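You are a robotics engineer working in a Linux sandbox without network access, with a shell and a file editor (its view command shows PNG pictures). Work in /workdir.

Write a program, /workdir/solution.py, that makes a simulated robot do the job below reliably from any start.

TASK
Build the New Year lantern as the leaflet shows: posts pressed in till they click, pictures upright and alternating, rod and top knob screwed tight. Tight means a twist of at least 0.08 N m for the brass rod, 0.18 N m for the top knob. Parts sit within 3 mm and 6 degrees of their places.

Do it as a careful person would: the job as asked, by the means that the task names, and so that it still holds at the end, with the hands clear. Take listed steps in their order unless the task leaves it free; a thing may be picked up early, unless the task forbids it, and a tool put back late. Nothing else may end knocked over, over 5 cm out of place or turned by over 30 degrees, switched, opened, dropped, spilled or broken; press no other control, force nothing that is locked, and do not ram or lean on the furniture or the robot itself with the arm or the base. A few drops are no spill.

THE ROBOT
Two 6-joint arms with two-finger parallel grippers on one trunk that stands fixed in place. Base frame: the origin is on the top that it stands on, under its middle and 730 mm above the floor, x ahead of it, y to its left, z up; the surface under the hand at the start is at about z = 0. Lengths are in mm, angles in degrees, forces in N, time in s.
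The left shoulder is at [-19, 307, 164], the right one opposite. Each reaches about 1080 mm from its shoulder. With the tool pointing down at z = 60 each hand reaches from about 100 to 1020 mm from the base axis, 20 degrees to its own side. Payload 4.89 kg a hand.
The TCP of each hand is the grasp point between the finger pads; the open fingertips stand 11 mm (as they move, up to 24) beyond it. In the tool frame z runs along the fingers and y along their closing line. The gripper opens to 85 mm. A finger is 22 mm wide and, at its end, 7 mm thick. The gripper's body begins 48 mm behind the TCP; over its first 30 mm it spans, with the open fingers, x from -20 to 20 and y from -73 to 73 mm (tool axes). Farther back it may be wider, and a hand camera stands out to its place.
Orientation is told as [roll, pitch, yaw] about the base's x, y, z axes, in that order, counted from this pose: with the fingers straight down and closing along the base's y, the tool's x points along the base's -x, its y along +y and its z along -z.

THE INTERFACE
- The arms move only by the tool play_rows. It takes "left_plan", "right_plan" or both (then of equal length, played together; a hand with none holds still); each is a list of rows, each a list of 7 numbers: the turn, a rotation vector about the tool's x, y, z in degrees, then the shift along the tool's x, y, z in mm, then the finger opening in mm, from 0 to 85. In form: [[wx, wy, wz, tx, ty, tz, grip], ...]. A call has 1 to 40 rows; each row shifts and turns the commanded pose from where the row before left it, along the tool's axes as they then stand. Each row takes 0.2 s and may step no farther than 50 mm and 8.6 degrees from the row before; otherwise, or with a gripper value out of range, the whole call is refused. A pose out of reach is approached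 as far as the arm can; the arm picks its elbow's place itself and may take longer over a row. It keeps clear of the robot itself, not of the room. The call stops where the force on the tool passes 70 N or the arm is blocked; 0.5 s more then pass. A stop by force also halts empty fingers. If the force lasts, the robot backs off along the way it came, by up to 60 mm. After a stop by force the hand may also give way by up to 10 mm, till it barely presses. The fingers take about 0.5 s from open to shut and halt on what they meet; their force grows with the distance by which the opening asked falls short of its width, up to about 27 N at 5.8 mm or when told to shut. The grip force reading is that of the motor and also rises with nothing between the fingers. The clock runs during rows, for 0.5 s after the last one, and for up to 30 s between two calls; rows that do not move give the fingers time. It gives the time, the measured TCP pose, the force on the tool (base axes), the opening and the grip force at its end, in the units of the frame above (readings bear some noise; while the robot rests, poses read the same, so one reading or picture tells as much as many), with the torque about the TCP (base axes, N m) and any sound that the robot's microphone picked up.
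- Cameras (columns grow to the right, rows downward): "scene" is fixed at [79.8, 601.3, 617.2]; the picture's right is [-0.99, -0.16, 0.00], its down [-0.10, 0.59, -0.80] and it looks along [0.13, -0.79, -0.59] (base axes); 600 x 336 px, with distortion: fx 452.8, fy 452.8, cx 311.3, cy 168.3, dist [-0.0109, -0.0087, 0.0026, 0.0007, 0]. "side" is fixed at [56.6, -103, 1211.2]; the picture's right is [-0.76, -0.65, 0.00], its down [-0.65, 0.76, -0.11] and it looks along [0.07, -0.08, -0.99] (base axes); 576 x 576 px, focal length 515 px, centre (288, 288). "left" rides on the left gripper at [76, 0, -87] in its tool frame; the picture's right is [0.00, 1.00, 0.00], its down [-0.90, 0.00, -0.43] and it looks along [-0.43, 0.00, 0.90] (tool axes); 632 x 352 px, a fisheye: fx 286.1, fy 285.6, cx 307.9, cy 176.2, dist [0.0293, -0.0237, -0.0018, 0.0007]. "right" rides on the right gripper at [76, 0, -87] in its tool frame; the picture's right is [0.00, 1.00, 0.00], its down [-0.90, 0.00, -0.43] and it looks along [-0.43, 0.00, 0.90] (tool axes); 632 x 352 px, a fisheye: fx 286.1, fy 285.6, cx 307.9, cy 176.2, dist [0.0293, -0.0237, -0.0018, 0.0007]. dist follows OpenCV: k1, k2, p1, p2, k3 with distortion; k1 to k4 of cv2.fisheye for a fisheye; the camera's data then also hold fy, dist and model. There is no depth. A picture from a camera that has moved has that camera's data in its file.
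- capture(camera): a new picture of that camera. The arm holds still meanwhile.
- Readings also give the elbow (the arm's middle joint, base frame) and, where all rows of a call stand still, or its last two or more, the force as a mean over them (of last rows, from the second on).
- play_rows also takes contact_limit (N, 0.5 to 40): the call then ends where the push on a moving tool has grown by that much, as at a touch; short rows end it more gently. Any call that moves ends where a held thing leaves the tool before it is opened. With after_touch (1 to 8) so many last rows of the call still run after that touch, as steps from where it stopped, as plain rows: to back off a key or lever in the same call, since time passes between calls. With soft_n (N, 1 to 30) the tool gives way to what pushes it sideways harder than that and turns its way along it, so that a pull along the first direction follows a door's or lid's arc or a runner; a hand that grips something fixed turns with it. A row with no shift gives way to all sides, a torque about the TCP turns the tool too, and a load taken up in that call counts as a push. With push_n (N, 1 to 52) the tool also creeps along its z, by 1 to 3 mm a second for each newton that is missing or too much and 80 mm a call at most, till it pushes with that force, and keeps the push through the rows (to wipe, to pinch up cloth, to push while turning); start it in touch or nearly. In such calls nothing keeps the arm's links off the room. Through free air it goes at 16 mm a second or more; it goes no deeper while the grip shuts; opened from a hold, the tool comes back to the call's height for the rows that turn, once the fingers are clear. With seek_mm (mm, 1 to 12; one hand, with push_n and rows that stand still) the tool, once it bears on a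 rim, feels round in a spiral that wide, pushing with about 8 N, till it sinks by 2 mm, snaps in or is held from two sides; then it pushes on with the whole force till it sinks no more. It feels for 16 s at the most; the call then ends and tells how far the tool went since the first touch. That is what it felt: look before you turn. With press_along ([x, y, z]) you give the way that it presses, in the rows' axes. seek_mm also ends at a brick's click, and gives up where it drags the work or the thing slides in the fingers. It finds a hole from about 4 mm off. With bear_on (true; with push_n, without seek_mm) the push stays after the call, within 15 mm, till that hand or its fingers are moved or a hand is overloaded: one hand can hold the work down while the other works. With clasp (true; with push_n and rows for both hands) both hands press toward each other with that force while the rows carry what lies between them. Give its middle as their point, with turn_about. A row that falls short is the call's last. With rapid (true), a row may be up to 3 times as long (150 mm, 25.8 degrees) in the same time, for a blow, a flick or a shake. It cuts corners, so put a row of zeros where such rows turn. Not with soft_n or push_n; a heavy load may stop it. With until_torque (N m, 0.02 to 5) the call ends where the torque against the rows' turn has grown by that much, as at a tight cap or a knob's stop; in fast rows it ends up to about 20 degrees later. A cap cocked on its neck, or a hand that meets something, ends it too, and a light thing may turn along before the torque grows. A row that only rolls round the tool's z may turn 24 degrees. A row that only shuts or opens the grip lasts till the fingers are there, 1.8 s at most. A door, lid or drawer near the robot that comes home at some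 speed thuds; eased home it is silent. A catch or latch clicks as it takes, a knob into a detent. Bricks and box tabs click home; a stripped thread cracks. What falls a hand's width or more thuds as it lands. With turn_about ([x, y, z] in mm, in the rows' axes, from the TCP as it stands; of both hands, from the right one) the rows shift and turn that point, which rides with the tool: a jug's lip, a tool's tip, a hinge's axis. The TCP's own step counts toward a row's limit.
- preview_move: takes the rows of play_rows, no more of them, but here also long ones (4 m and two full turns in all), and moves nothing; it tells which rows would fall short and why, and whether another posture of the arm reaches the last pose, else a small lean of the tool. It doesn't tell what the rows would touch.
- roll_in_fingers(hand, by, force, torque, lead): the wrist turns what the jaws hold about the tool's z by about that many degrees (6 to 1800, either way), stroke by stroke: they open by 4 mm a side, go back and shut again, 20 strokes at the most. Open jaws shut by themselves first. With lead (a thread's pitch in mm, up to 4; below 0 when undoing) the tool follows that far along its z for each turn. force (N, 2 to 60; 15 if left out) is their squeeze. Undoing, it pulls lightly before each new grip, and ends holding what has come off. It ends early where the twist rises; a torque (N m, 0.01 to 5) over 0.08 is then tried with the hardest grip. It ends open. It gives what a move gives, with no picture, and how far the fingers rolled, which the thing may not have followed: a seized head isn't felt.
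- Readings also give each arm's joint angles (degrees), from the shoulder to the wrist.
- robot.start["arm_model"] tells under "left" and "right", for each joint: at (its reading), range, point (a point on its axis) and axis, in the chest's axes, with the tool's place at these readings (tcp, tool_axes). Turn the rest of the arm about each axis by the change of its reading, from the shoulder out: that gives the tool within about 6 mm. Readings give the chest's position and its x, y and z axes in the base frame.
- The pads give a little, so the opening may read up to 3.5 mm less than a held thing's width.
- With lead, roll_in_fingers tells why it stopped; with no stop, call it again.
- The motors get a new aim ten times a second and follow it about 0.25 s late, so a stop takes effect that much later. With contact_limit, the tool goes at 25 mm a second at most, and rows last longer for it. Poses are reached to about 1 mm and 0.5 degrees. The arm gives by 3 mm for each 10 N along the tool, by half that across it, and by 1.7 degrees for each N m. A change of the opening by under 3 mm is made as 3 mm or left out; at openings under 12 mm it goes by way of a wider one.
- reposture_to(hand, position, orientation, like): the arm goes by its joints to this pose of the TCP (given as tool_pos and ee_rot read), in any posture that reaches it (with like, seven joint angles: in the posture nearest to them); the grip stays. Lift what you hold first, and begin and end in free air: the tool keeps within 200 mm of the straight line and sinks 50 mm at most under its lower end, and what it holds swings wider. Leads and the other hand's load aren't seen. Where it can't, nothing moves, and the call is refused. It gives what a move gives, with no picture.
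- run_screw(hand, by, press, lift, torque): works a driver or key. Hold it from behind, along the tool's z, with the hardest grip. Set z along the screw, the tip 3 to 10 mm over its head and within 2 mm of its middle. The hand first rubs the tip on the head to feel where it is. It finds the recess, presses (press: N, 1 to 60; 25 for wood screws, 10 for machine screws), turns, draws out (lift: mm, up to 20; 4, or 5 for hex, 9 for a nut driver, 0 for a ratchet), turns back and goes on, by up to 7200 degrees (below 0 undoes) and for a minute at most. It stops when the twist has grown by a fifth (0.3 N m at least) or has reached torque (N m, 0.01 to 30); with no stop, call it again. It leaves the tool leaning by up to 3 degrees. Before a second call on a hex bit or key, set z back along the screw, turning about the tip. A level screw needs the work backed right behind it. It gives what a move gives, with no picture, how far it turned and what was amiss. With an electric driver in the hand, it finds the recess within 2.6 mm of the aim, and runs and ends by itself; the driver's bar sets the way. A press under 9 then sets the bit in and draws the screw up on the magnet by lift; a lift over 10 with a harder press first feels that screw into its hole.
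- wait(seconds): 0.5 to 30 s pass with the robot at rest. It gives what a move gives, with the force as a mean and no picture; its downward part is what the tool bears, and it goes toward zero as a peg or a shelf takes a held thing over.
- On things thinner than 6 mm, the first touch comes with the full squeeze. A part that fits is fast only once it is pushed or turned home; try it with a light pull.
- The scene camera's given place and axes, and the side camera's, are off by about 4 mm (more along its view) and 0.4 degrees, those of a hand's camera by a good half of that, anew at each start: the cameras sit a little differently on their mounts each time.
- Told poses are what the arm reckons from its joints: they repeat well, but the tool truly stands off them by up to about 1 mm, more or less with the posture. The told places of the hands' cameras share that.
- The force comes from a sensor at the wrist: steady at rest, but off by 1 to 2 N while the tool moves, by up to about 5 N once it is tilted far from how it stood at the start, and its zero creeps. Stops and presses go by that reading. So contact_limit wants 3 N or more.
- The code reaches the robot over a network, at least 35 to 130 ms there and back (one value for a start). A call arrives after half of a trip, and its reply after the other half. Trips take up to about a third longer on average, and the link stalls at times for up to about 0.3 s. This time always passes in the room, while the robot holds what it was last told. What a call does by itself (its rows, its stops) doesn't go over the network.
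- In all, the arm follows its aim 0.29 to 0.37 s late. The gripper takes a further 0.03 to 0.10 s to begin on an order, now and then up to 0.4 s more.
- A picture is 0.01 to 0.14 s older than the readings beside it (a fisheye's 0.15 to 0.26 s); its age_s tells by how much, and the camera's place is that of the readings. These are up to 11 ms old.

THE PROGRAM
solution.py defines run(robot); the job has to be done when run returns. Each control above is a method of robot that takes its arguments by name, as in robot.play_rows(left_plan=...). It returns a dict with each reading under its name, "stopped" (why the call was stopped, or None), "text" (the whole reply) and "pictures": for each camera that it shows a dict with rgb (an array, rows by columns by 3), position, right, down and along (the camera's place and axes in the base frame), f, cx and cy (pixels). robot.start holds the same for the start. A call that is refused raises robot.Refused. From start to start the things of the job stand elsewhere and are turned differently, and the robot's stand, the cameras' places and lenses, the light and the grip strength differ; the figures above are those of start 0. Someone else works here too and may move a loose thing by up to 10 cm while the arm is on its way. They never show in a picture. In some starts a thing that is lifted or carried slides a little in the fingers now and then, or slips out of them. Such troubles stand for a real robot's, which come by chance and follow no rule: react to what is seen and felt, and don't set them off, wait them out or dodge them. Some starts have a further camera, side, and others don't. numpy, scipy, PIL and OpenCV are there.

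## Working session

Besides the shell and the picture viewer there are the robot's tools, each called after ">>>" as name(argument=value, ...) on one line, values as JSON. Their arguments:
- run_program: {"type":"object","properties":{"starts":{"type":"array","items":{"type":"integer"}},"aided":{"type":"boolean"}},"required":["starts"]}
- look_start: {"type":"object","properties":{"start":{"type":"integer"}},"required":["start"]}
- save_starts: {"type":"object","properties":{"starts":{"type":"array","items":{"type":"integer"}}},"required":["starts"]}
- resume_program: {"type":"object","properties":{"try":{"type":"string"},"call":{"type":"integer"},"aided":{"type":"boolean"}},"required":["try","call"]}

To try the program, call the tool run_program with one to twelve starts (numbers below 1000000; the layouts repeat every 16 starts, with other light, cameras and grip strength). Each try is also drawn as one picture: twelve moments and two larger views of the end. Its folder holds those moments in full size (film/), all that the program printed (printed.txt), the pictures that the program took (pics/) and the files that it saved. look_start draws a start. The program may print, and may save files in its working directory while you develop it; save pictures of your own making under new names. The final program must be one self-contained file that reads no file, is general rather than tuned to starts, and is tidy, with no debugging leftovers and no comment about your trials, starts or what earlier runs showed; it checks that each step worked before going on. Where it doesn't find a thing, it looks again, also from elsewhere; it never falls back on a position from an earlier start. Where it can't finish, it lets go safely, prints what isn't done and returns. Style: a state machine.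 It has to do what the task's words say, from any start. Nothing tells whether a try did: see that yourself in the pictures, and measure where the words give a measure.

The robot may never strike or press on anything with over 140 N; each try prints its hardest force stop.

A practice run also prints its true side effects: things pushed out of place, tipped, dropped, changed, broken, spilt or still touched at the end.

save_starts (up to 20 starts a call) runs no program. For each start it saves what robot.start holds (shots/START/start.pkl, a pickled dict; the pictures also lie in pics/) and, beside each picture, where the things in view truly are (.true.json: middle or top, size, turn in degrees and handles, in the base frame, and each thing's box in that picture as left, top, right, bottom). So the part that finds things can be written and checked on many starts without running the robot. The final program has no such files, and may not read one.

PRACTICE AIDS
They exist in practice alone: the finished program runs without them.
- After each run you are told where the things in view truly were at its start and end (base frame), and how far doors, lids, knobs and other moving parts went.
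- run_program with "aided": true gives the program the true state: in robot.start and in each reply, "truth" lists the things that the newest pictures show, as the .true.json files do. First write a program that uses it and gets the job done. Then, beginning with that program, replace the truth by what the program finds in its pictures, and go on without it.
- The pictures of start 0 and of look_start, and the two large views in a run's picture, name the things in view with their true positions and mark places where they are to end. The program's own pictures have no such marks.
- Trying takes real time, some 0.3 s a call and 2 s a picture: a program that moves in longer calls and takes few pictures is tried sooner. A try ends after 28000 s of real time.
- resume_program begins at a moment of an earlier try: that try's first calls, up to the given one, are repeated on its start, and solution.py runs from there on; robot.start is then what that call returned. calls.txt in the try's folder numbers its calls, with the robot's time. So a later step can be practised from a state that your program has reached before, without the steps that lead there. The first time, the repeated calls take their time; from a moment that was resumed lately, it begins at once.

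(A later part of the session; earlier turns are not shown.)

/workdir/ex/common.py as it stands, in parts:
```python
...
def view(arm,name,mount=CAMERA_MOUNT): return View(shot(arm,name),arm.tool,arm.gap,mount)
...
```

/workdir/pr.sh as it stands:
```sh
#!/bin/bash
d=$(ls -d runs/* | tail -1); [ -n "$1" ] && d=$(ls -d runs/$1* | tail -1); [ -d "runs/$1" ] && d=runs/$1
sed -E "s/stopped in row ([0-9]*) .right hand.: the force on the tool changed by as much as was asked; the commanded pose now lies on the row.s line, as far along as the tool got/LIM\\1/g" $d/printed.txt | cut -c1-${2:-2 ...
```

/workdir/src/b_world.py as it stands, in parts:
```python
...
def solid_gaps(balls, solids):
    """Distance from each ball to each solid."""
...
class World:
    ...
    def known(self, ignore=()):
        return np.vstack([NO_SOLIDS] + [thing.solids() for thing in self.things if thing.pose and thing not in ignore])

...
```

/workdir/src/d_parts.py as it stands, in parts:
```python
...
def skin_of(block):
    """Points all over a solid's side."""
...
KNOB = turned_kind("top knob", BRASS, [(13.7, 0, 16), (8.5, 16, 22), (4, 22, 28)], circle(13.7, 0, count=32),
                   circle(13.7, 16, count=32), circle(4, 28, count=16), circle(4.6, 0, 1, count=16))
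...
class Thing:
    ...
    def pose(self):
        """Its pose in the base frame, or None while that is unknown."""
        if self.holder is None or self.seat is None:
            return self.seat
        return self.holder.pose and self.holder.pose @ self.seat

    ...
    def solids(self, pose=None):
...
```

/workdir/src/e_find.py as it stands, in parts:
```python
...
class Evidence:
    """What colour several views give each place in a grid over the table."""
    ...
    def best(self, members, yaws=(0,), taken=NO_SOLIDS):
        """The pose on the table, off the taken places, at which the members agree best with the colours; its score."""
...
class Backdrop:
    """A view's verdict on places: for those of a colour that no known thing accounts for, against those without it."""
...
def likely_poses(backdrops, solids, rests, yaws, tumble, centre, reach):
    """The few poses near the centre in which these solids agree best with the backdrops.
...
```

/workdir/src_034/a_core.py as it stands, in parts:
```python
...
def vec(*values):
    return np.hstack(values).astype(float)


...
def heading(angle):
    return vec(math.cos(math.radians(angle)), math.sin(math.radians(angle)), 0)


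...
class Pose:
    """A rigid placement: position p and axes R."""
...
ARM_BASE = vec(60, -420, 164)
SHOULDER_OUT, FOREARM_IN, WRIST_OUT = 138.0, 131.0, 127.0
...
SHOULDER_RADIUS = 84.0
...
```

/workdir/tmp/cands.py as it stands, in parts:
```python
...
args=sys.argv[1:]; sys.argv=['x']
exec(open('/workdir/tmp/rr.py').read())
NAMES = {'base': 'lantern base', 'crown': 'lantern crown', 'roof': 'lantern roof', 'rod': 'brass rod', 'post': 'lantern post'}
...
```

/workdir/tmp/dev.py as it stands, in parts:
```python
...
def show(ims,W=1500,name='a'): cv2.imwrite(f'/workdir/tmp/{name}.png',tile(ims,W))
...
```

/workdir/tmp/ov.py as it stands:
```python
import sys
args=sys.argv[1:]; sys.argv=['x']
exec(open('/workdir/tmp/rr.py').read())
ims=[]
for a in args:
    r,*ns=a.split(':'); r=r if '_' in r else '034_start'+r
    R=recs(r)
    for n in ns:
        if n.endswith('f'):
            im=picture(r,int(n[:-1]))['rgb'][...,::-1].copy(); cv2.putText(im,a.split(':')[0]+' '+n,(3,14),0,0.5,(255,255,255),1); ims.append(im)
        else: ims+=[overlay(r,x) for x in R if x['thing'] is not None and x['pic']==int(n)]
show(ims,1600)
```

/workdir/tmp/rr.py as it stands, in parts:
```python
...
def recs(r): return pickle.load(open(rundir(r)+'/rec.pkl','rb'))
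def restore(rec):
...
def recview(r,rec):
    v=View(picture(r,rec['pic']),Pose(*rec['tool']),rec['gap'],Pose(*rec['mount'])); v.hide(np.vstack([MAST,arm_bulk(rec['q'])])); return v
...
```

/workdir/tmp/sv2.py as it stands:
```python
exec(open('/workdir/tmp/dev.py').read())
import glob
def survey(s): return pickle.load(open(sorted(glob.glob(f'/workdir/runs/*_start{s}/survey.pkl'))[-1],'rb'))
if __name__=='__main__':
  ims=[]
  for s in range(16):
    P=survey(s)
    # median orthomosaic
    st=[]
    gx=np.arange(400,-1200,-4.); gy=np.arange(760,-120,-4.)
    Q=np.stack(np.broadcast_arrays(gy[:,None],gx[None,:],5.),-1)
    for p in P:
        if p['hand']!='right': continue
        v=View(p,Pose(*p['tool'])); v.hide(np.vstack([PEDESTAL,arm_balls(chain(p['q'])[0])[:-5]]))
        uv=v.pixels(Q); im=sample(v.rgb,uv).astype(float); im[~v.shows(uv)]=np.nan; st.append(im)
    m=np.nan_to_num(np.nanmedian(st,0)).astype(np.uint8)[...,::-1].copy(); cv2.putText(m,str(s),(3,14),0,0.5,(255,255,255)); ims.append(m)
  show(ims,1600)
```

View /workdir/tmp/a.png

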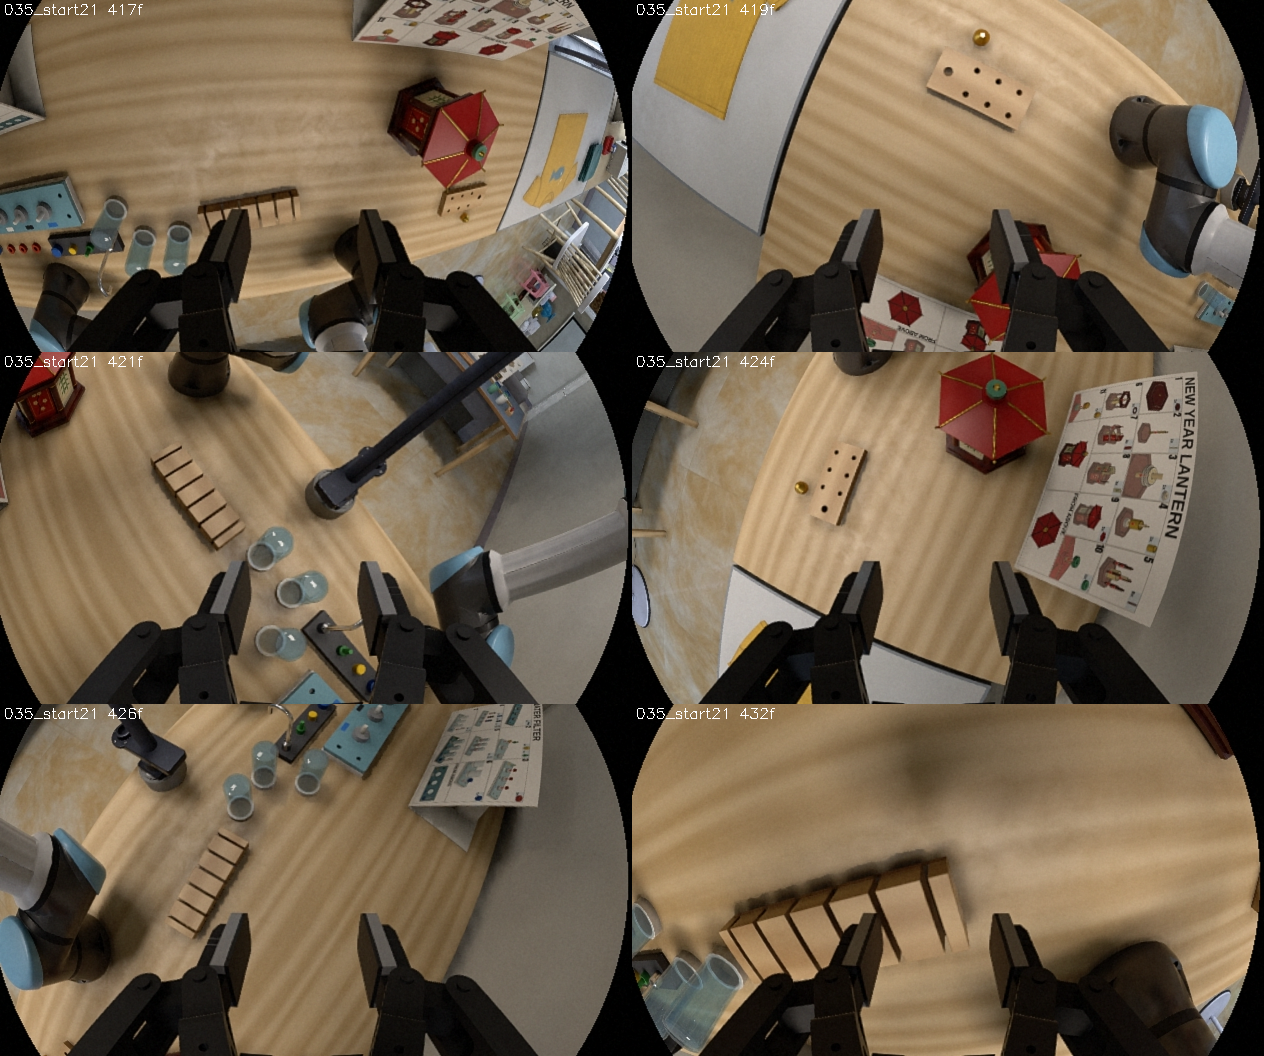

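```bash
cd /workdir; cat tmp/cands.py; cat tmp/off.py | head -30; python - <<'E'
import sys; sys.argv=['x']
exec(open('/workdir/tmp/rr.py').read())
r='035_start21'
x=[x for x in recs(r) if x['state']=='cand' and x['calls']==426][0]
job=restore(x); views=[recview(r,v) for v in x['views']]
kn=job.loose[KNOB]
t=time.time(); ev=Evidence(views); print(ev.best([(KNOB,Pose())],(0,),job.world.known())[0].p, ev.best([(KNOB,Pose())],(0,),job.world.known())[1], time.time()-t)
others=[o for o in job.world.things if o.pose]
clutter = [skin_of(vec(block[:7], 0, block[8])) for block in job.world.clutter[:-1]]
B=[Backdrop(v,others,clutter,KNOB.colour) for v in views]
print([p.p.round() for p in likely_poses(B,KNOB.blocks,[Pose(),Pose()],(0,360),90,x['centre'],x['reach'])], KNOB.lying)
show([np.clip(b.layers[...,0]*b.view.open*255,0,255).astype(np.uint8)[...,None].repeat(3,2) for b in B],1300)
E
```

```text
import sys
args=sys.argv[1:]; sys.argv=['x']
exec(open('/workdir/tmp/rr.py').read())
NAMES = {'base': 'lantern base', 'crown': 'lantern crown', 'roof': 'lantern roof', 'rod': 'brass rod', 'post': 'lantern post'}
np.set_printoptions(precision=1,suppress=True,linewidth=200)
def err(kind,pose,truth):
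    c=pose(kind.middle); T=[t for t in truth if t['name']==NAMES.get(kind.name,kind.name)]
    if not T: return '?'
    t=min(T,key=lambda t:norm(vec(t['centre'])-c)); per=360/kind.fold if kind.fold else 0
    return f"d{norm(c-t['centre']):.0f} t{pose.tilt:.0f}/{t['tilt']}"+(f" y{wrap(pose.yaw-t['yaw'],per):.0f}" if per else '')
for a in args:
    r,*ns=a.split(':'); r=r if '_' in r else '034_start'+r
    C=[x for x in recs(r) if x['state']=='cand']
    C=[x for x in C if x['calls'] in map(int,ns)] if ns else C[:8]
    for x in C:
        job=restore(x); th=job.world.things[x['what']]
        views=[recview(r,v) for v in x['views']]; LOG.clear(); t0=time.time()
        job.eye.candidates(views,th,x['centre'],x['reach'],[Pose(*g) for g in x['guesses']])
        found=LOG[-1][-1]
        old=x['found'][0]
        print(f"{r[9:]}:{x['calls']} {th.kind.name[:7]} R{x['reach']:.0f} old[{err(th.kind,Pose(*old[1]),x['truth'])}]",' | '.join(f"{m:.2f} q{s.on_edges:.2f} {err(th.kind,s.pose,x['truth'])}" for m,s in found[:3]),f"{time.time()-t0:.0f}s",flush=True)
__name__='x'
exec(open('/workdir/tmp/sv2.py').read())
import time
LOG=[]
def note(*a): LOG.append(a)
class FR:
    def __init__(s,st,P):
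        s.start=pickle.load(open(f'/workdir/shots/{st}/start.pkl','rb')); p=P[-1]; s.start['right_joint angles']=list(p['q']); s.start['left_joint angles']=list(p['ql'])
def mkview(p):
    v=View(p,Pose(*p['tool']),85,CAMERA_MOUNT); v.hide(np.vstack([MAST,arm_bulk(p['q']),arm_bulk(p['ql'])*(1,-1,1,1)])); return v
def truth(P):
    T={}
    for p in P:
        for t in p['truth']: T[(t['name'],tuple(t['centre']))]=t
    return list(T.values())
def stock(s,fresh=False):
    import os
    P=survey(s); job=Job(FR(s,P)); job.world.fixed=np.vstack([MAST,left_arm_balls(P[-1]['ql'])]); f=f'/workdir/tmp/stock{s}.pkl'
    if fresh or not os.path.exists(f):
        job.views=[mkview(p) for p in P]; job.take_stock(); pickle.dump(([(t.seat.p,t.seat.R) if t.seat else None for t in job.world.things],job.world.clutter,job.table_edge),open(f,'wb'))
    else:
        seats,job.world.clutter,job.table_edge=pickle.load(open(f,'rb'))
        for t,q in zip(job.world.things,seats): t.seat=q and Pose(*q)
    return job,P
def mapimg(job,label='',k=0.25,extra=()):
    im=np.full((220,400,3),255,np.uint8); px=lambda x,y:(int((420-y)*k),int((780-x)*k))
    def dr(sol,col,fill):
        for x,y,c,s_,hx,hy,r,lo,hi in sol:
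            if r>0: cv2.circle(im,px(x,y),max(1,int(r*k)),col(hi),fill)
            else:
[  66. -786.    0.] 0.6013795273366943 0.9497990608215332
[array([ 261., -239.,   11.]), array([ 264., -214.,   13.]), array([247., -58.,  24.]), array([  70., -784.,   -0.])] <x.Pose object at 0x7faea2c07830>
```

View /workdir/tmp/a.png

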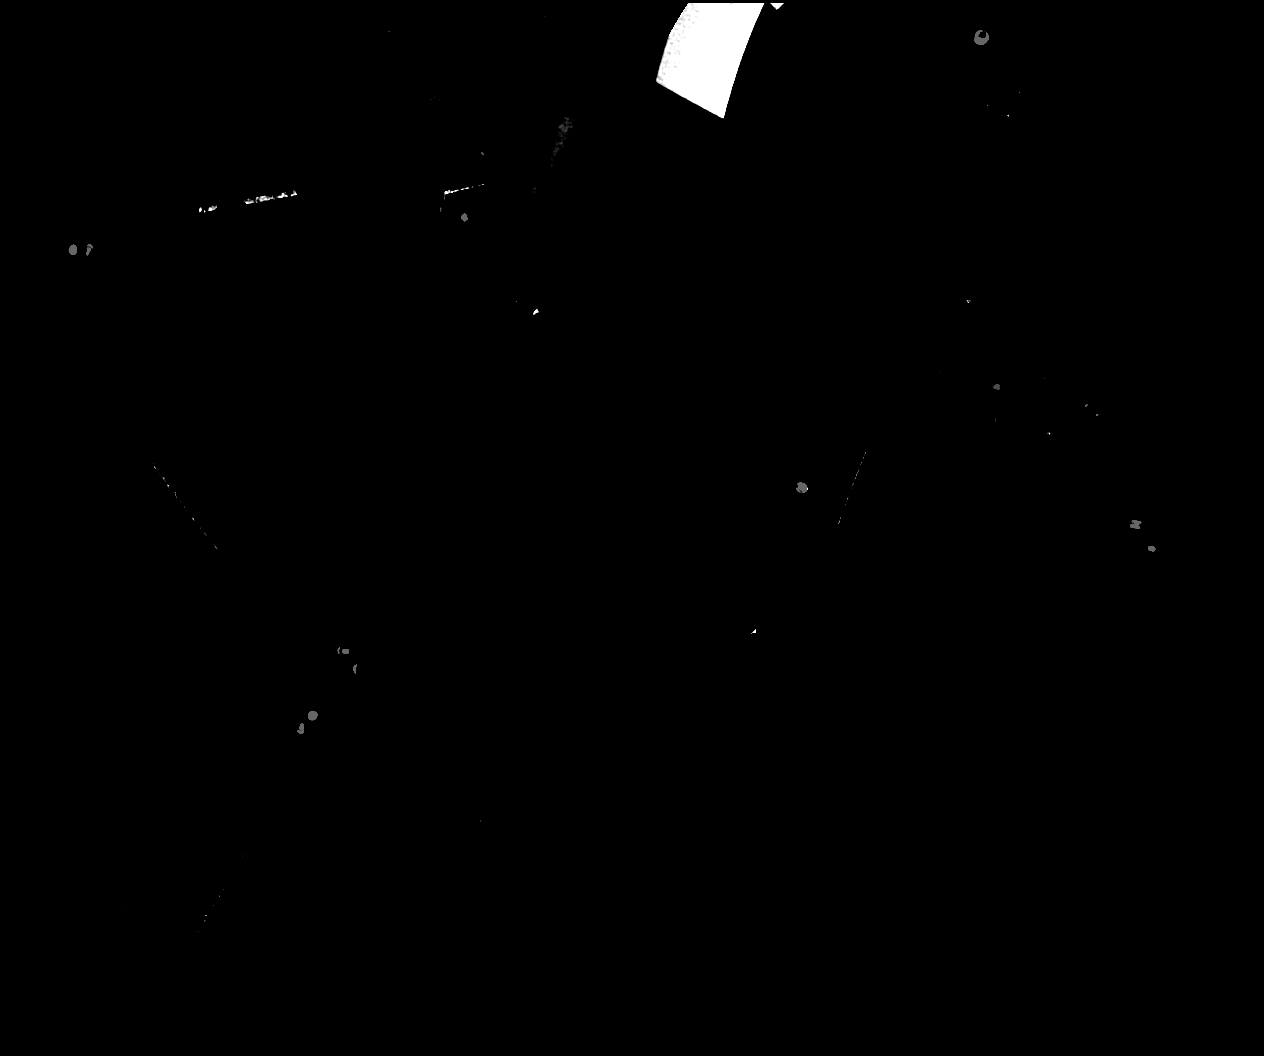

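```bash
cd /workdir; grep -n "ARM_BASE =\|SHOULDER_.* =" src/*.py; python - <<'E'
import sys; sys.argv=['x']
exec(open('/workdir/tmp/rr.py').read())
R=[x for x in recs('035_start24') if x['state']=='unblock' and x['thing'] is None and x['calls']>=392]
job=restore(R[0]); W=job.world
for t in W.things:
    b=np.array([vec(ARM_BASE + SHOULDER_OUT * heading(a + 90), SHOULDER_RADIUS) for a in range(-120,0,2)])
    g=solid_gaps(b,t.solids()).min()
    if g<40: print(t.kind.name,t.pose.p.round(),g.round(1), t.holder and t.holder.kind.name)
E
for d in runs/03[345]_start*; do grep -B3 "\] resume" $d/printed.txt | grep cand | awk 'NR%3==1' | sed -E "s/at \[.*\] z \[[^]]*\]//" | cut -c1-120 | sed "s|^|${d#runs/} |"; done | grep -v "035_start\(17\|21\|24\).*knob" | grep 035
```

```text
src/a_core.py:118:ARM_BASE = vec(60, -420, 164)
src/a_core.py:119:SHOULDER_OUT, FOREARM_IN, WRIST_OUT = 138.0, 131.0, 127.0
src/a_core.py:124:SHOULDER_RADIUS = 84.0
src/a_core.py:125:SHOULDER_SWEEP = SHOULDER_OUT + SHOULDER_RADIUS
src/b_world.py:46:SHOULDER_SPARE = 10.0  # the shoulder keeps to its circle, so it needs this much less room than the links
roof [ 371. -363.  126.] -0.8 base
crown [ 371. -363.  116.] 14.4 base
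post [ 301. -361.   16.] 27.7 base
blossom pane [ 319. -331.   14.] 33.7 base
bamboo pane [ 317. -391.   14.] 29.1 base
035_start17 [201 620s]   cand base 1.46 q 0.80 tone None  err [ 0.9 -0.6 -0.5] yaw 0 tilt 0.0/0
035_start17 [399 1123s]   cand bamboo pane 1.37 q 0.92 tone 0.65  err [ 0.7 -0.2  0.3] yaw 5 tilt 93.1/93
035_start17 [435 1207s]   cand bamboo pane 1.21 q 0.78 tone 0.53  err [1.2 1.  0.4] yaw -0 tilt 1.9/2
035_start21 [262 858s]   cand crown 1.37 q 0.83 tone 0.84  err [0.4 0.1 0. ] yaw -0 tilt 0.0/0
035_start21 [313 1001s]   cand blossom pane 1.70 q 0.91 tone 0.85  err [-0.1 -0.3  0.1] yaw 0 tilt 0.3/0
035_start23 [423 1252s]   cand jade ring 1.50 q 0.81 tone 0.98  err [-0.2  0.6 -0. ] yaw 0 tilt 0.0/0
035_start24 [379 1114s]   cand jade ring 1.51 q 0.83 tone 0.96  err [-0.4  0.2  0. ] yaw 0 tilt 0.0/0
035_start30 [317 935s]   cand bamboo pane 1.51 q 0.89 tone 0.75  err [-0.1 -0.6  0.4] yaw -0 tilt 0.7/0
```

```bash
cd /workdir; ./pr.sh 035_start17 200 | sed -n '60,76p' | cut -c1-170; python tmp/ov.py 035_start17:182 ; sed -n 175,310p src/b_world.py
```

```text
[98 419s]   stop: stopped in row 4 (right hand): LIM F [-0.5  0.   1.6] p [ 419.8 -369.6   46.9]
[98 419s]   lower [-0.1 -0.1  0.1] F [-0.5  0.   1.6]
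[100 423s] check cpu 68
[101 423s]   see base ok q 0.65 tone None moved [-0.8 -0.2  0. ] 0.3 err [ 0.4 -1.3 -0.5] yaw -0 tilt 0.0/0
[101 423s]   see light ring ok q 0.80 tone 0.8 moved [0.8 0.5 0.7] -0.0 err [ 0.2 -0.9  0.4] yaw 0 tilt 0.2/0
[101 423s]   check light ring True 0.7
[101 423s] next_step cpu 68
[101 423s] fetch cpu 69
[101 423s]   move shade tube [194. -42.   0.] z [-9.  0. -5.] to [ 417.4 -361.3   35.7] z [-2.  9. -5.] merit 1.28 w 55
[103 433s]   see shade tube ok q 0.72 tone 0.88 moved [-2.2  1.1  0. ] 0.0 err [0.8 0.1 0. ] yaw 0 tilt 0.0/0
[106 439s]   grasp shade tube gap 54.4 F [-0.7 -1.9  1.4] off [ 0.3  0.3 -0.1]
[107 440s] bring cpu 70
[109 447s]   see shade tube ok q 0.68 tone 0.84 moved [ 0.2 -0.8 -2.8] 0.0 err [ 0.2 -0.  -2.8] yaw 0 tilt 0.2/0
[109 447s]   see base ok q 0.80 tone None moved [-1.   7.1  0. ] 0.7 err [-0.7  5.8 -0.5] yaw 0 tilt 0.0/0
[112 452s] fit cpu 70
[113 460s]   stop: stopped in row 40 (right hand): LIM F [-1.  -0.6  2.1] p [ 416.8 -356.7   97.7]
[113 460s]   lower [ 0.2 -1.   7.6] F [-1.  -0.6  2.1]
        if joints_for(tool_at(q)) is None or norm(joints_for(tool_at(q)) - q) > 1 or not clear(path[-1], q):
            continue
        mine.append(path + [q])
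        if clear(q, nearest(other, q)[-1]):
            whole = (mine[-1] + nearest(other, q)[::-1])[::1 - 2 * (attempt % 2)]
            kept = [0]
            while kept[-1] < len(whole) - 1:
                kept.append(next(k for k in range(len(whole) - 1, kept[-1], -1)
                                 if k == kept[-1] + 1 or clear(whole[kept[-1]], whole[k])))
            return [whole[k] for k in kept[1:]]
    return None


def read_tool(reply, hand):
    axes = Rotation.from_euler("xyz", reply[hand + "_ee_rot"], degrees=True).as_matrix()
    return Pose(reply[hand + "_tool_pos"], axes @ TOOL_DOWN)


def mirrored(pose):
    return Pose(MIRROR @ pose.p, MIRROR @ pose.R @ MIRROR)


def left_arm_balls(q):
    points, tool = chain(q)
    return np.vstack([PEDESTAL, arm_balls(points), placed(tool, hand_balls(85)[::2])]) * (1, -1, 1, 1)


class Arm:
    """Drives the right arm along paths that are checked against the world."""

    def __init__(self, robot, world):
        self.robot, self.world = robot, world
        self.reply = robot.start
        self.aim = self.tool
        self.opening = min(self.gap, 85.0)
        self.held, self.grip, self.least_gap = None, None, 0.0
        self.snapped = False

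    @property
    def tool(self):
        return read_tool(self.reply, "right")

    pose = tool

    @property
    def joints(self):
        return vec(self.reply["right_joint angles"])

    @property
    def gap(self):
        return float(self.reply["right_finger_gap"])

    @property
    def force(self):
        return vec(self.reply["right_contact_force"])

    def room(self):
        return self.world.room_holding(self.held, self.held and self.held.seat, max(self.opening, self.gap))

    def reposture(self, hand, q):
        """Moves either arm by its joints, through free air."""
        tool = mirrored(tool_at(q)) if hand == "left" else tool_at(q)
        angles = Rotation.from_matrix(tool.R @ TOOL_DOWN).as_euler("xyz", degrees=True)
        self.reply = self.robot.reposture_to(hand=hand, position=tool.p.tolist(), orientation=angles.tolist(),
                                             like=q.tolist())
        self.aim = self.tool if hand == "right" else self.aim

    def rows_through(self, poses):
        rows, last = [], self.aim
        for pose in poses:
            step = last.inverse() @ pose
            rows.append([*map(float, rotvec_of(step.R)), *map(float, step.p), float(self.opening)])
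            last = pose
        return rows

    def play(self, poses, **options):
        """Plays rows through these poses; tells whether the tool got to the last one."""
        for first in range(0, len(poses), 40):
            part = poses[first:first + 40]
            self.reply = self.robot.play_rows(right_plan=self.rows_through(part), **options)
            self.snapped |= "heard: snap" in self.reply["text"]
            note("play", self)
            if self.held and self.gap < self.least_gap:
                thing, self.held, self.aim = self.held, None, self.tool
                thing.put(thing.pose - thing.points[:, 2].min() * UP)
                self.set_fingers(self.grip.opening)
                raise Missing(thing, "slipped out of the fingers")
            off, twisted = self.tool.gap_to(part[-1])
            arrived = not self.reply["stopped"] and off < 2.5 + 0.02 * self.aim.gap_to(part[-1])[0] and twisted < 2
            self.aim = part[-1].towards(self.tool, 0.3) if arrived and "push_n" not in options else self.tool
            if not arrived:
                return False
        return True

    def line(self, goal, mm=ROW_MM, degrees=ROW_DEG, **options):
        off, twisted = self.aim.gap_to(goal)
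        count = max(1, math.ceil(max(off / mm, twisted / degrees)))
        return self.play([self.aim.towards(goal, s) for s in eased(count + 2 * (count > 1))], **options)

    def shift(self, by, mm=ROW_MM, **options):
        return self.line(self.aim + by, mm, **options)

    def ease(self, goal):
        """Goes to a near pose slowly, and no farther than to a touch."""
        if not self.line(goal, 5, 2, contact_limit=7):
            raise Trouble("something is in the way")

    def settle(self, goal, within=0.4):
        """Goes to a near pose, and again till the reading agrees with it sideways."""
        self.ease(goal)
        for attempt in range(3):
            if norm((self.tool.p - goal.p)[:2]) < within * (1 + attempt / 2):
                return
            self.play([goal + 1.5 * UP, goal])

    def set_fingers(self, opening):
        self.opening = float(np.clip(opening, 0, 85))
        self.play([self.aim] * 2)

    def follow(self, waypoints):
        poses = []
        for a, b in zip([self.joints] + waypoints, waypoints):
            count = joint_steps(a, b, ROW_MM - 4, ROW_DEG - 0.6)
            poses += [tool_at(a + (b - a) * s) for s in eased(count + 2 * (count > 1))]
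        return self.play(poses)

    def travel(self, goal):
        q = joints_for(goal)
        waypoints = None if q is None else find_route(self.joints, q, self.room())
        if waypoints is None:
            raise Trouble("no clear way for the arm")
        if not self.follow(waypoints):
            raise Trouble("the arm did not get through")
```

View /workdir/tmp/a.png

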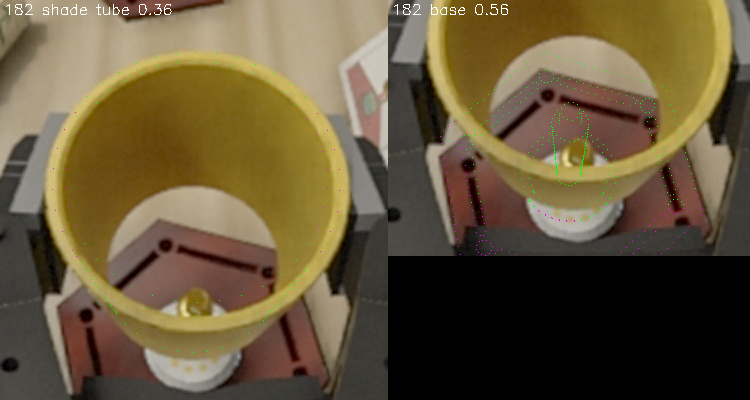

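```bash
cd /workdir; cp tmp/a.png tmp/b.png; python tmp/ov.py 035_start17:109; sed -n 75,273p src/c_view.py; ./pr.sh 035_start23 200 | sed -n '366,392p'
```

```text
        offset = (np.asarray(pixels, float) - self.centre) / self.focal
        bent = np.hypot(offset[..., 0], offset[..., 1]) + 1e-9
        angle = bent
        for _ in range(8):
            angle = bent / self.distortion(np.minimum(angle, 1.4))
        local = np.concatenate([offset * (np.sin(angle) / bent)[..., None], np.cos(angle)[..., None]], -1)
        return local @ self.camera.R.T

    def on_level(self, pixels, z):
        rays = self.rays(pixels)
        return self.camera.p + rays * ((z - self.camera.p[2]) / rays[..., 2])[..., None]

    def shows(self, pixels):
        return sample(self.open, pixels, cv2.INTER_NEAREST) > 0


def sample(image, pixels, method=cv2.INTER_LINEAR):
    """The image's values at any array of pixels; zero outside it."""
    spots = np.asarray(pixels, np.float32).reshape(-1, 2)
    padded = np.resize(spots, (len(spots) // 1024 + 1, 1024, 2))
    values = cv2.remap(image, padded, None, method).reshape(-1, *image.shape[2:])
    return values[:len(spots)].reshape(*np.shape(pixels)[:-1], *image.shape[2:])


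# An outline has a row for each sample of an edge: its point, its tangent, the direction across it, and
# 1 where the picture gets lighter in that direction, -1 where darker, 0 where it may do either.

def segment(a, b, across, lighter=0, spacing=3.0):
    a, b = vec(a), vec(b)
    count = max(2, round(norm(b - a) / spacing))
    points = a + (b - a) * (np.arange(count)[:, None] + 0.5) / count
    return np.c_[points, np.tile(vec(unit(b - a), across, lighter), (count, 1))]


def circle(radius, z, lighter=0, centre=(0, 0), count=24):
    out = np.array([heading(360 * k / count) for k in range(count)])
    return np.c_[vec(centre[:2], z) + radius * out, np.cross(UP, out), out, np.full(count, lighter)]


def rectangle(half_x, half_y, z, lighter=0, spacing=3.0):
    return np.vstack([segment((-half_x, s * half_y, z), (half_x, s * half_y, z), (0, s, 0), lighter, spacing)
                      for s in (-1, 1)] +
                     [segment((s * half_x, -half_y * 0.7, z), (s * half_x, half_y * 0.7, z), (s, 0, 0), lighter, spacing)
                      for s in (-1, 1)])


def moved(pose, outline):
    return np.c_[pose(outline[:, :3]), outline[:, 3:6] @ pose.R.T, outline[:, 6:9] @ pose.R.T, outline[:, 9]]


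def sixfold(outline):
    return np.vstack([moved(flat((0, 0), 60 * k), outline) for k in range(6)])


def hexagon(radius, z, lighter=0, spacing=5.0):
    return sixfold(segment(radius * heading(0) + z * UP, radius * heading(60) + z * UP, heading(30), lighter, spacing))


def flanks(eye, radius, low, high, centre=(0, 0), lighter=0, spacing=4.0):
    """The two lines along which an upright cylinder's side turns away from the eye."""
    towards = vec(eye[:2], 0) - vec(centre[:2], 0)
    spread = math.degrees(math.acos(min(1.0, radius / (norm(towards) + 1e-9))))
    outs = [heading(bearing(towards) + s * spread) for s in (-1, 1)]
    return np.vstack([segment(vec(centre[:2], low) + radius * out, vec(centre[:2], high) + radius * out, out,
                              lighter, spacing) for out in outs])


def facing(outline, eye, sign=1):
    """The samples whose outward direction points to the eye's side, or with sign -1 away from it."""
    return outline[sign * np.sum((eye - outline[:, :3]) * outline[:, 6:9], 1) > 0]


def in_picture(view, outline):
    """Pixels and unit normals of an outline that is given in the base frame."""
    pixels = view.pixels(outline[:, :3])
    along = unit(view.pixels(outline[:, :3] + 0.2 * outline[:, 3:6]) - pixels)
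    normals = np.c_[-along[:, 1], along[:, 0]]
    outward = np.sum(normals * (view.pixels(outline[:, :3] + 0.2 * outline[:, 6:9]) - pixels), 1)
    return pixels, normals * np.where(outward < 0, -1, 1)[:, None]


EDGE_FLOOR, EDGE_FULL = 0.02, 0.09
EDGE_ERROR, INDEPENDENT_EDGES = 0.35, 16


def edge_profiles(view, outline, reach):
    """For each sample, how strong an edge lies at each half pixel along its normal."""
    pixels, normals = in_picture(view, outline)
    offsets = np.arange(-2 * reach - 2, 2 * reach + 3) / 2
    spots = pixels[:, None] + offsets[:, None] * normals[:, None]
    sideways = np.c_[normals[:, 1], -normals[:, 0]][:, None]
    tones = sum(sample(view.tones, spots + s * sideways) for s in (-1.2, 0, 1.2)) / 3
    change = tones[:, 4:] - tones[:, :-4]
    strength = np.linalg.norm(change, axis=2)
    strength[(change @ vec(0.5, 0.3, 0.2)) * outline[:, 9:] < 0] = 0
    seen = view.shows(spots)
    strength[~(seen[:, 4:] & seen[:, :-4])] = 0
    return pixels, normals, offsets[2:-2], strength


def find_edges(view, outline, reach):
    """The nearest clear edge to each sample: its pixel, the normal there, a weight and the offset."""
    pixels, normals, offsets, strength = edge_profiles(view, outline, reach)
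    before, middle, after = strength[:, :-2], strength[:, 1:-1], strength[:, 2:]
    peaks = (middle >= before) & (middle > after) & (middle > EDGE_FLOOR) & (before > 0) & (after > 0)
    merit = peaks * np.sqrt(middle) * np.exp(-0.7 * (offsets[1:-1] / reach) ** 2)
    rows, best = np.arange(len(pixels)), merit.argmax(1)
    a, b, c = before[rows, best], middle[rows, best], after[rows, best]
    offset = offsets[1:-1][best] + 0.25 * (a - c) / np.minimum(a - 2 * b + c, -1e-6)
    weight = (merit[rows, best] > 0) * np.minimum(1, b / EDGE_FULL)
    offset = np.where(weight > 0, offset, 0)
    return pixels + offset[:, None] * normals, normals, weight, offset


def nudged(pose, change):
    """The pose shifted and turned along its own axes."""
    return pose @ Pose(change[:3], turn(change[3:]))


def in_sight(view, points, blockers):
    return view.shows(view.pixels(points)) & ~hidden(points, view.camera.p, blockers, 1.0)


def fit_outline(views, shape, pose, slack, blockers=NO_SOLIDS, reaches=(4, 3, 2, 2), mount_slack=None):
    """Fits a shape's pose to the edges in the views.

    shape(eye) gives the outline seen from eye, in the thing's own frame; slack says how far each of the pose's
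    six values may stray. With mount_slack the camera's mount is fitted too. Gives the pose, the share of
    the visible outline that lies on edges, and the mount.
    """
    mount = views[0].tool.inverse() @ views[0].camera
    scale = vec(slack, np.zeros(6) if mount_slack is None else mount_slack)
    free = np.flatnonzero(scale)

    def unpack(values):
        change = np.zeros(12)
        change[free] = values * scale[free]
        return nudged(pose, change[:6]), nudged(mount, change[6:])

    def match(values, reach):
        thing, camera = unpack(values)
        found = []
        for view in views:
            view.camera = view.camera if mount_slack is None else view.tool @ camera
            outline = shape(thing.inverse()(view.camera.p))
            outline = outline[in_sight(view, thing(outline[:, :3]), blockers)]
            if len(outline):
                found.append((view, outline[:, :3], *find_edges(view, moved(thing, outline), reach)))
        return found

    def errors(values, found):
        thing, camera = unpack(values)
        return vec(*[np.sum(normals * (view.pixels(thing(points), None if mount_slack is None else view.tool @ camera)
                                       - pixels), 1) for view, points, pixels, normals, *_ in found])

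    values, unity = np.zeros(len(free)), np.eye(len(free))
    for reach in reaches if len(free) else ():
        found = match(values, reach)
        if not found:
            return pose, 0.0, mount
        trust = vec(*[weight ** 2 * min(1, INDEPENDENT_EDGES / len(weight)) for *_, weight, _ in found])
        error = errors(values, found)
        slopes = np.stack([(errors(values + 0.01 * step, found) - error) / 0.01 for step in unity], 1)
        step = np.zeros(len(free))
        for spread in reach * vec(1, 0.6, 0.4, 0.3, 0.25, 0.25):
            weighted = slopes.T * trust / (1 + ((error + slopes @ step) / spread) ** 2) / EDGE_ERROR ** 2
            step = -np.linalg.solve(weighted @ slopes + unity, weighted @ error + values)
        values = values + step
    hits = [(weight > 0.3) & (np.abs(offset) < 1.0) for *_, weight, offset in match(values, 2)]
    thing, camera = unpack(values)
    return thing, float(vec(*hits).mean()) if sum(map(len, hits)) > 8 else 0.0, camera


def disc(reach, step=1.0):
    """Level shifts up to this long."""
    line = np.arange(-math.ceil(reach / step), math.ceil(reach / step) + 1) * step
    return np.array([(x, y, 0) for x in line for y in line if math.hypot(x, y) <= reach + 0.1], float)


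def search_outline(views, shape, pose, shifts, turns=(0,), blockers=NO_SOLIDS):
    """The pose, shifted and turned about the upright by those of the given amounts that lay most of it on edges."""
    best, lengths = (-1.0, pose), np.linalg.norm(shifts, axis=1)
    for angle in turns:
        thing, score = Pose(pose.p, yawed(angle) @ pose.R), -0.06 * lengths / (lengths.max() + 5)
        for view in views:
            outline = moved(thing, shape(thing.inverse()(view.camera.p)))
            outline = outline[~hidden(outline[:, :3], view.camera.p, blockers)]
            outline = outline[::max(1, len(outline) // 200)]
            if len(outline):
                _, normals = in_picture(view, outline)
                spots = view.pixels(outline[None, :, :3] + shifts[:, None])
                change = sample(view.tones, spots + 1.5 * normals) - sample(view.tones, spots - 1.5 * normals)
                strength = np.minimum(np.linalg.norm(change, axis=2) / (1.5 * EDGE_FULL), 1)
                strength[(change @ vec(0.5, 0.3, 0.2)) * outline[:, 9] < 0] = 0
                seen = view.shows(spots)
                score = score + (strength * seen).sum(1) / np.maximum(seen.sum(1), 0.6 * len(outline))
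        if score.max() > best[0]:
            best = (float(score.max()), thing + shifts[score.argmax()])
    return best[1]
[409 1219s] next_step cpu 97
[409 1219s] fetch cpu 100
[409 1219s]   move jade ring [  30. -314.    0.] z [ 2. -7. -7.] to [ 552.9 -527.2  182. ] z [ 5.  5. -7.] merit 0.98 w 30
[411 1228s]   see jade ring NO q 0.25 tone 0.0 moved [-2.4 15.2  0. ] 0.0 err [-4.4 14.2  0. ] yaw 0 tilt 0.0/0
Trouble: the jade ring is not where it was.
[411 1228s] recover cpu 100
[411 1228s] search cpu 100
[417 1240s]   cand jade ring 1.54 q 0.83 tone 0.97 at [  31.7 -312.9    5. ] z [0. 0. 1.] err [-0.3  0.1  0. ] yaw 0 tilt 0.0/0
[417 1240s]   cand jade ring 1.52 q 0.82 tone 0.97 at [  31.8 -312.9    5. ] z [0. 0. 1.] err [-0.2  0.1  0. ] yaw 0 tilt 0.0/0
[417 1240s]   cand jade ring 1.52 q 0.82 tone 0.97 at [  31.8 -312.9    5. ] z [0. 0. 1.] err [-0.2  0.1  0. ] yaw 0 tilt 0.0/0
[423 1252s]   cand jade ring 1.50 q 0.81 tone 0.98 at [  31.8 -312.4    5. ] z [0. 0. 1.] err [-0.2  0.6 -0. ] yaw 0 tilt 0.0/0
[423 1252s]   cand jade ring 1.50 q 0.80 tone 0.98 at [  31.8 -312.4    5. ] z [0. 0. 1.] err [-0.2  0.6  0. ] yaw 0 tilt 0.0/0
[423 1252s]   cand jade ring 1.49 q 0.81 tone 0.99 at [  31.7 -312.4    5. ] z [0. 0. 1.] err [-0.3  0.6 -0. ] yaw 0 tilt 0.0/0
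[423 1252s] resume cpu 103
[423 1252s] next_step cpu 103
[423 1252s] fetch cpu 106
[423 1252s]   move jade ring [  31.8 -312.4    0. ] z [ 3. -7. -7.] to [ 552.9 -527.2  182. ] z [ 3.  6. -7.] merit 0.97 w 30
Trouble: the arm did not get through.
[424 1257s] recover cpu 106
[424 1257s] resume cpu 106
[424 1257s] next_step cpu 106
[424 1257s] fetch cpu 108
[424 1257s]   move jade ring [  31.8 -312.4    0. ] z [ 1. -7. -7.] to [ 552.9 -527.2  182. ] z [ 5.  5. -7.] merit 0.98 w 30
[426 1261s]   see jade ring ok q 0.60 tone None moved [-0.3  3.4  0. ] 0.0 err [-0.5  4.  -0. ] yaw 0 tilt 0.0/0
[429 1267s]   grasp jade ring gap 27.9 F [-0.2 -1.   1.6] off [0.  0.2 0.3]
[431 1270s] bring cpu 108
[433 1278s]   see jade ring NO q 0.27 tone 0.59 moved [-0.1  0.1 -0.6] -0.0 err [-2.5 -2.5 -0.3] yaw 0 tilt 0.4/1
```

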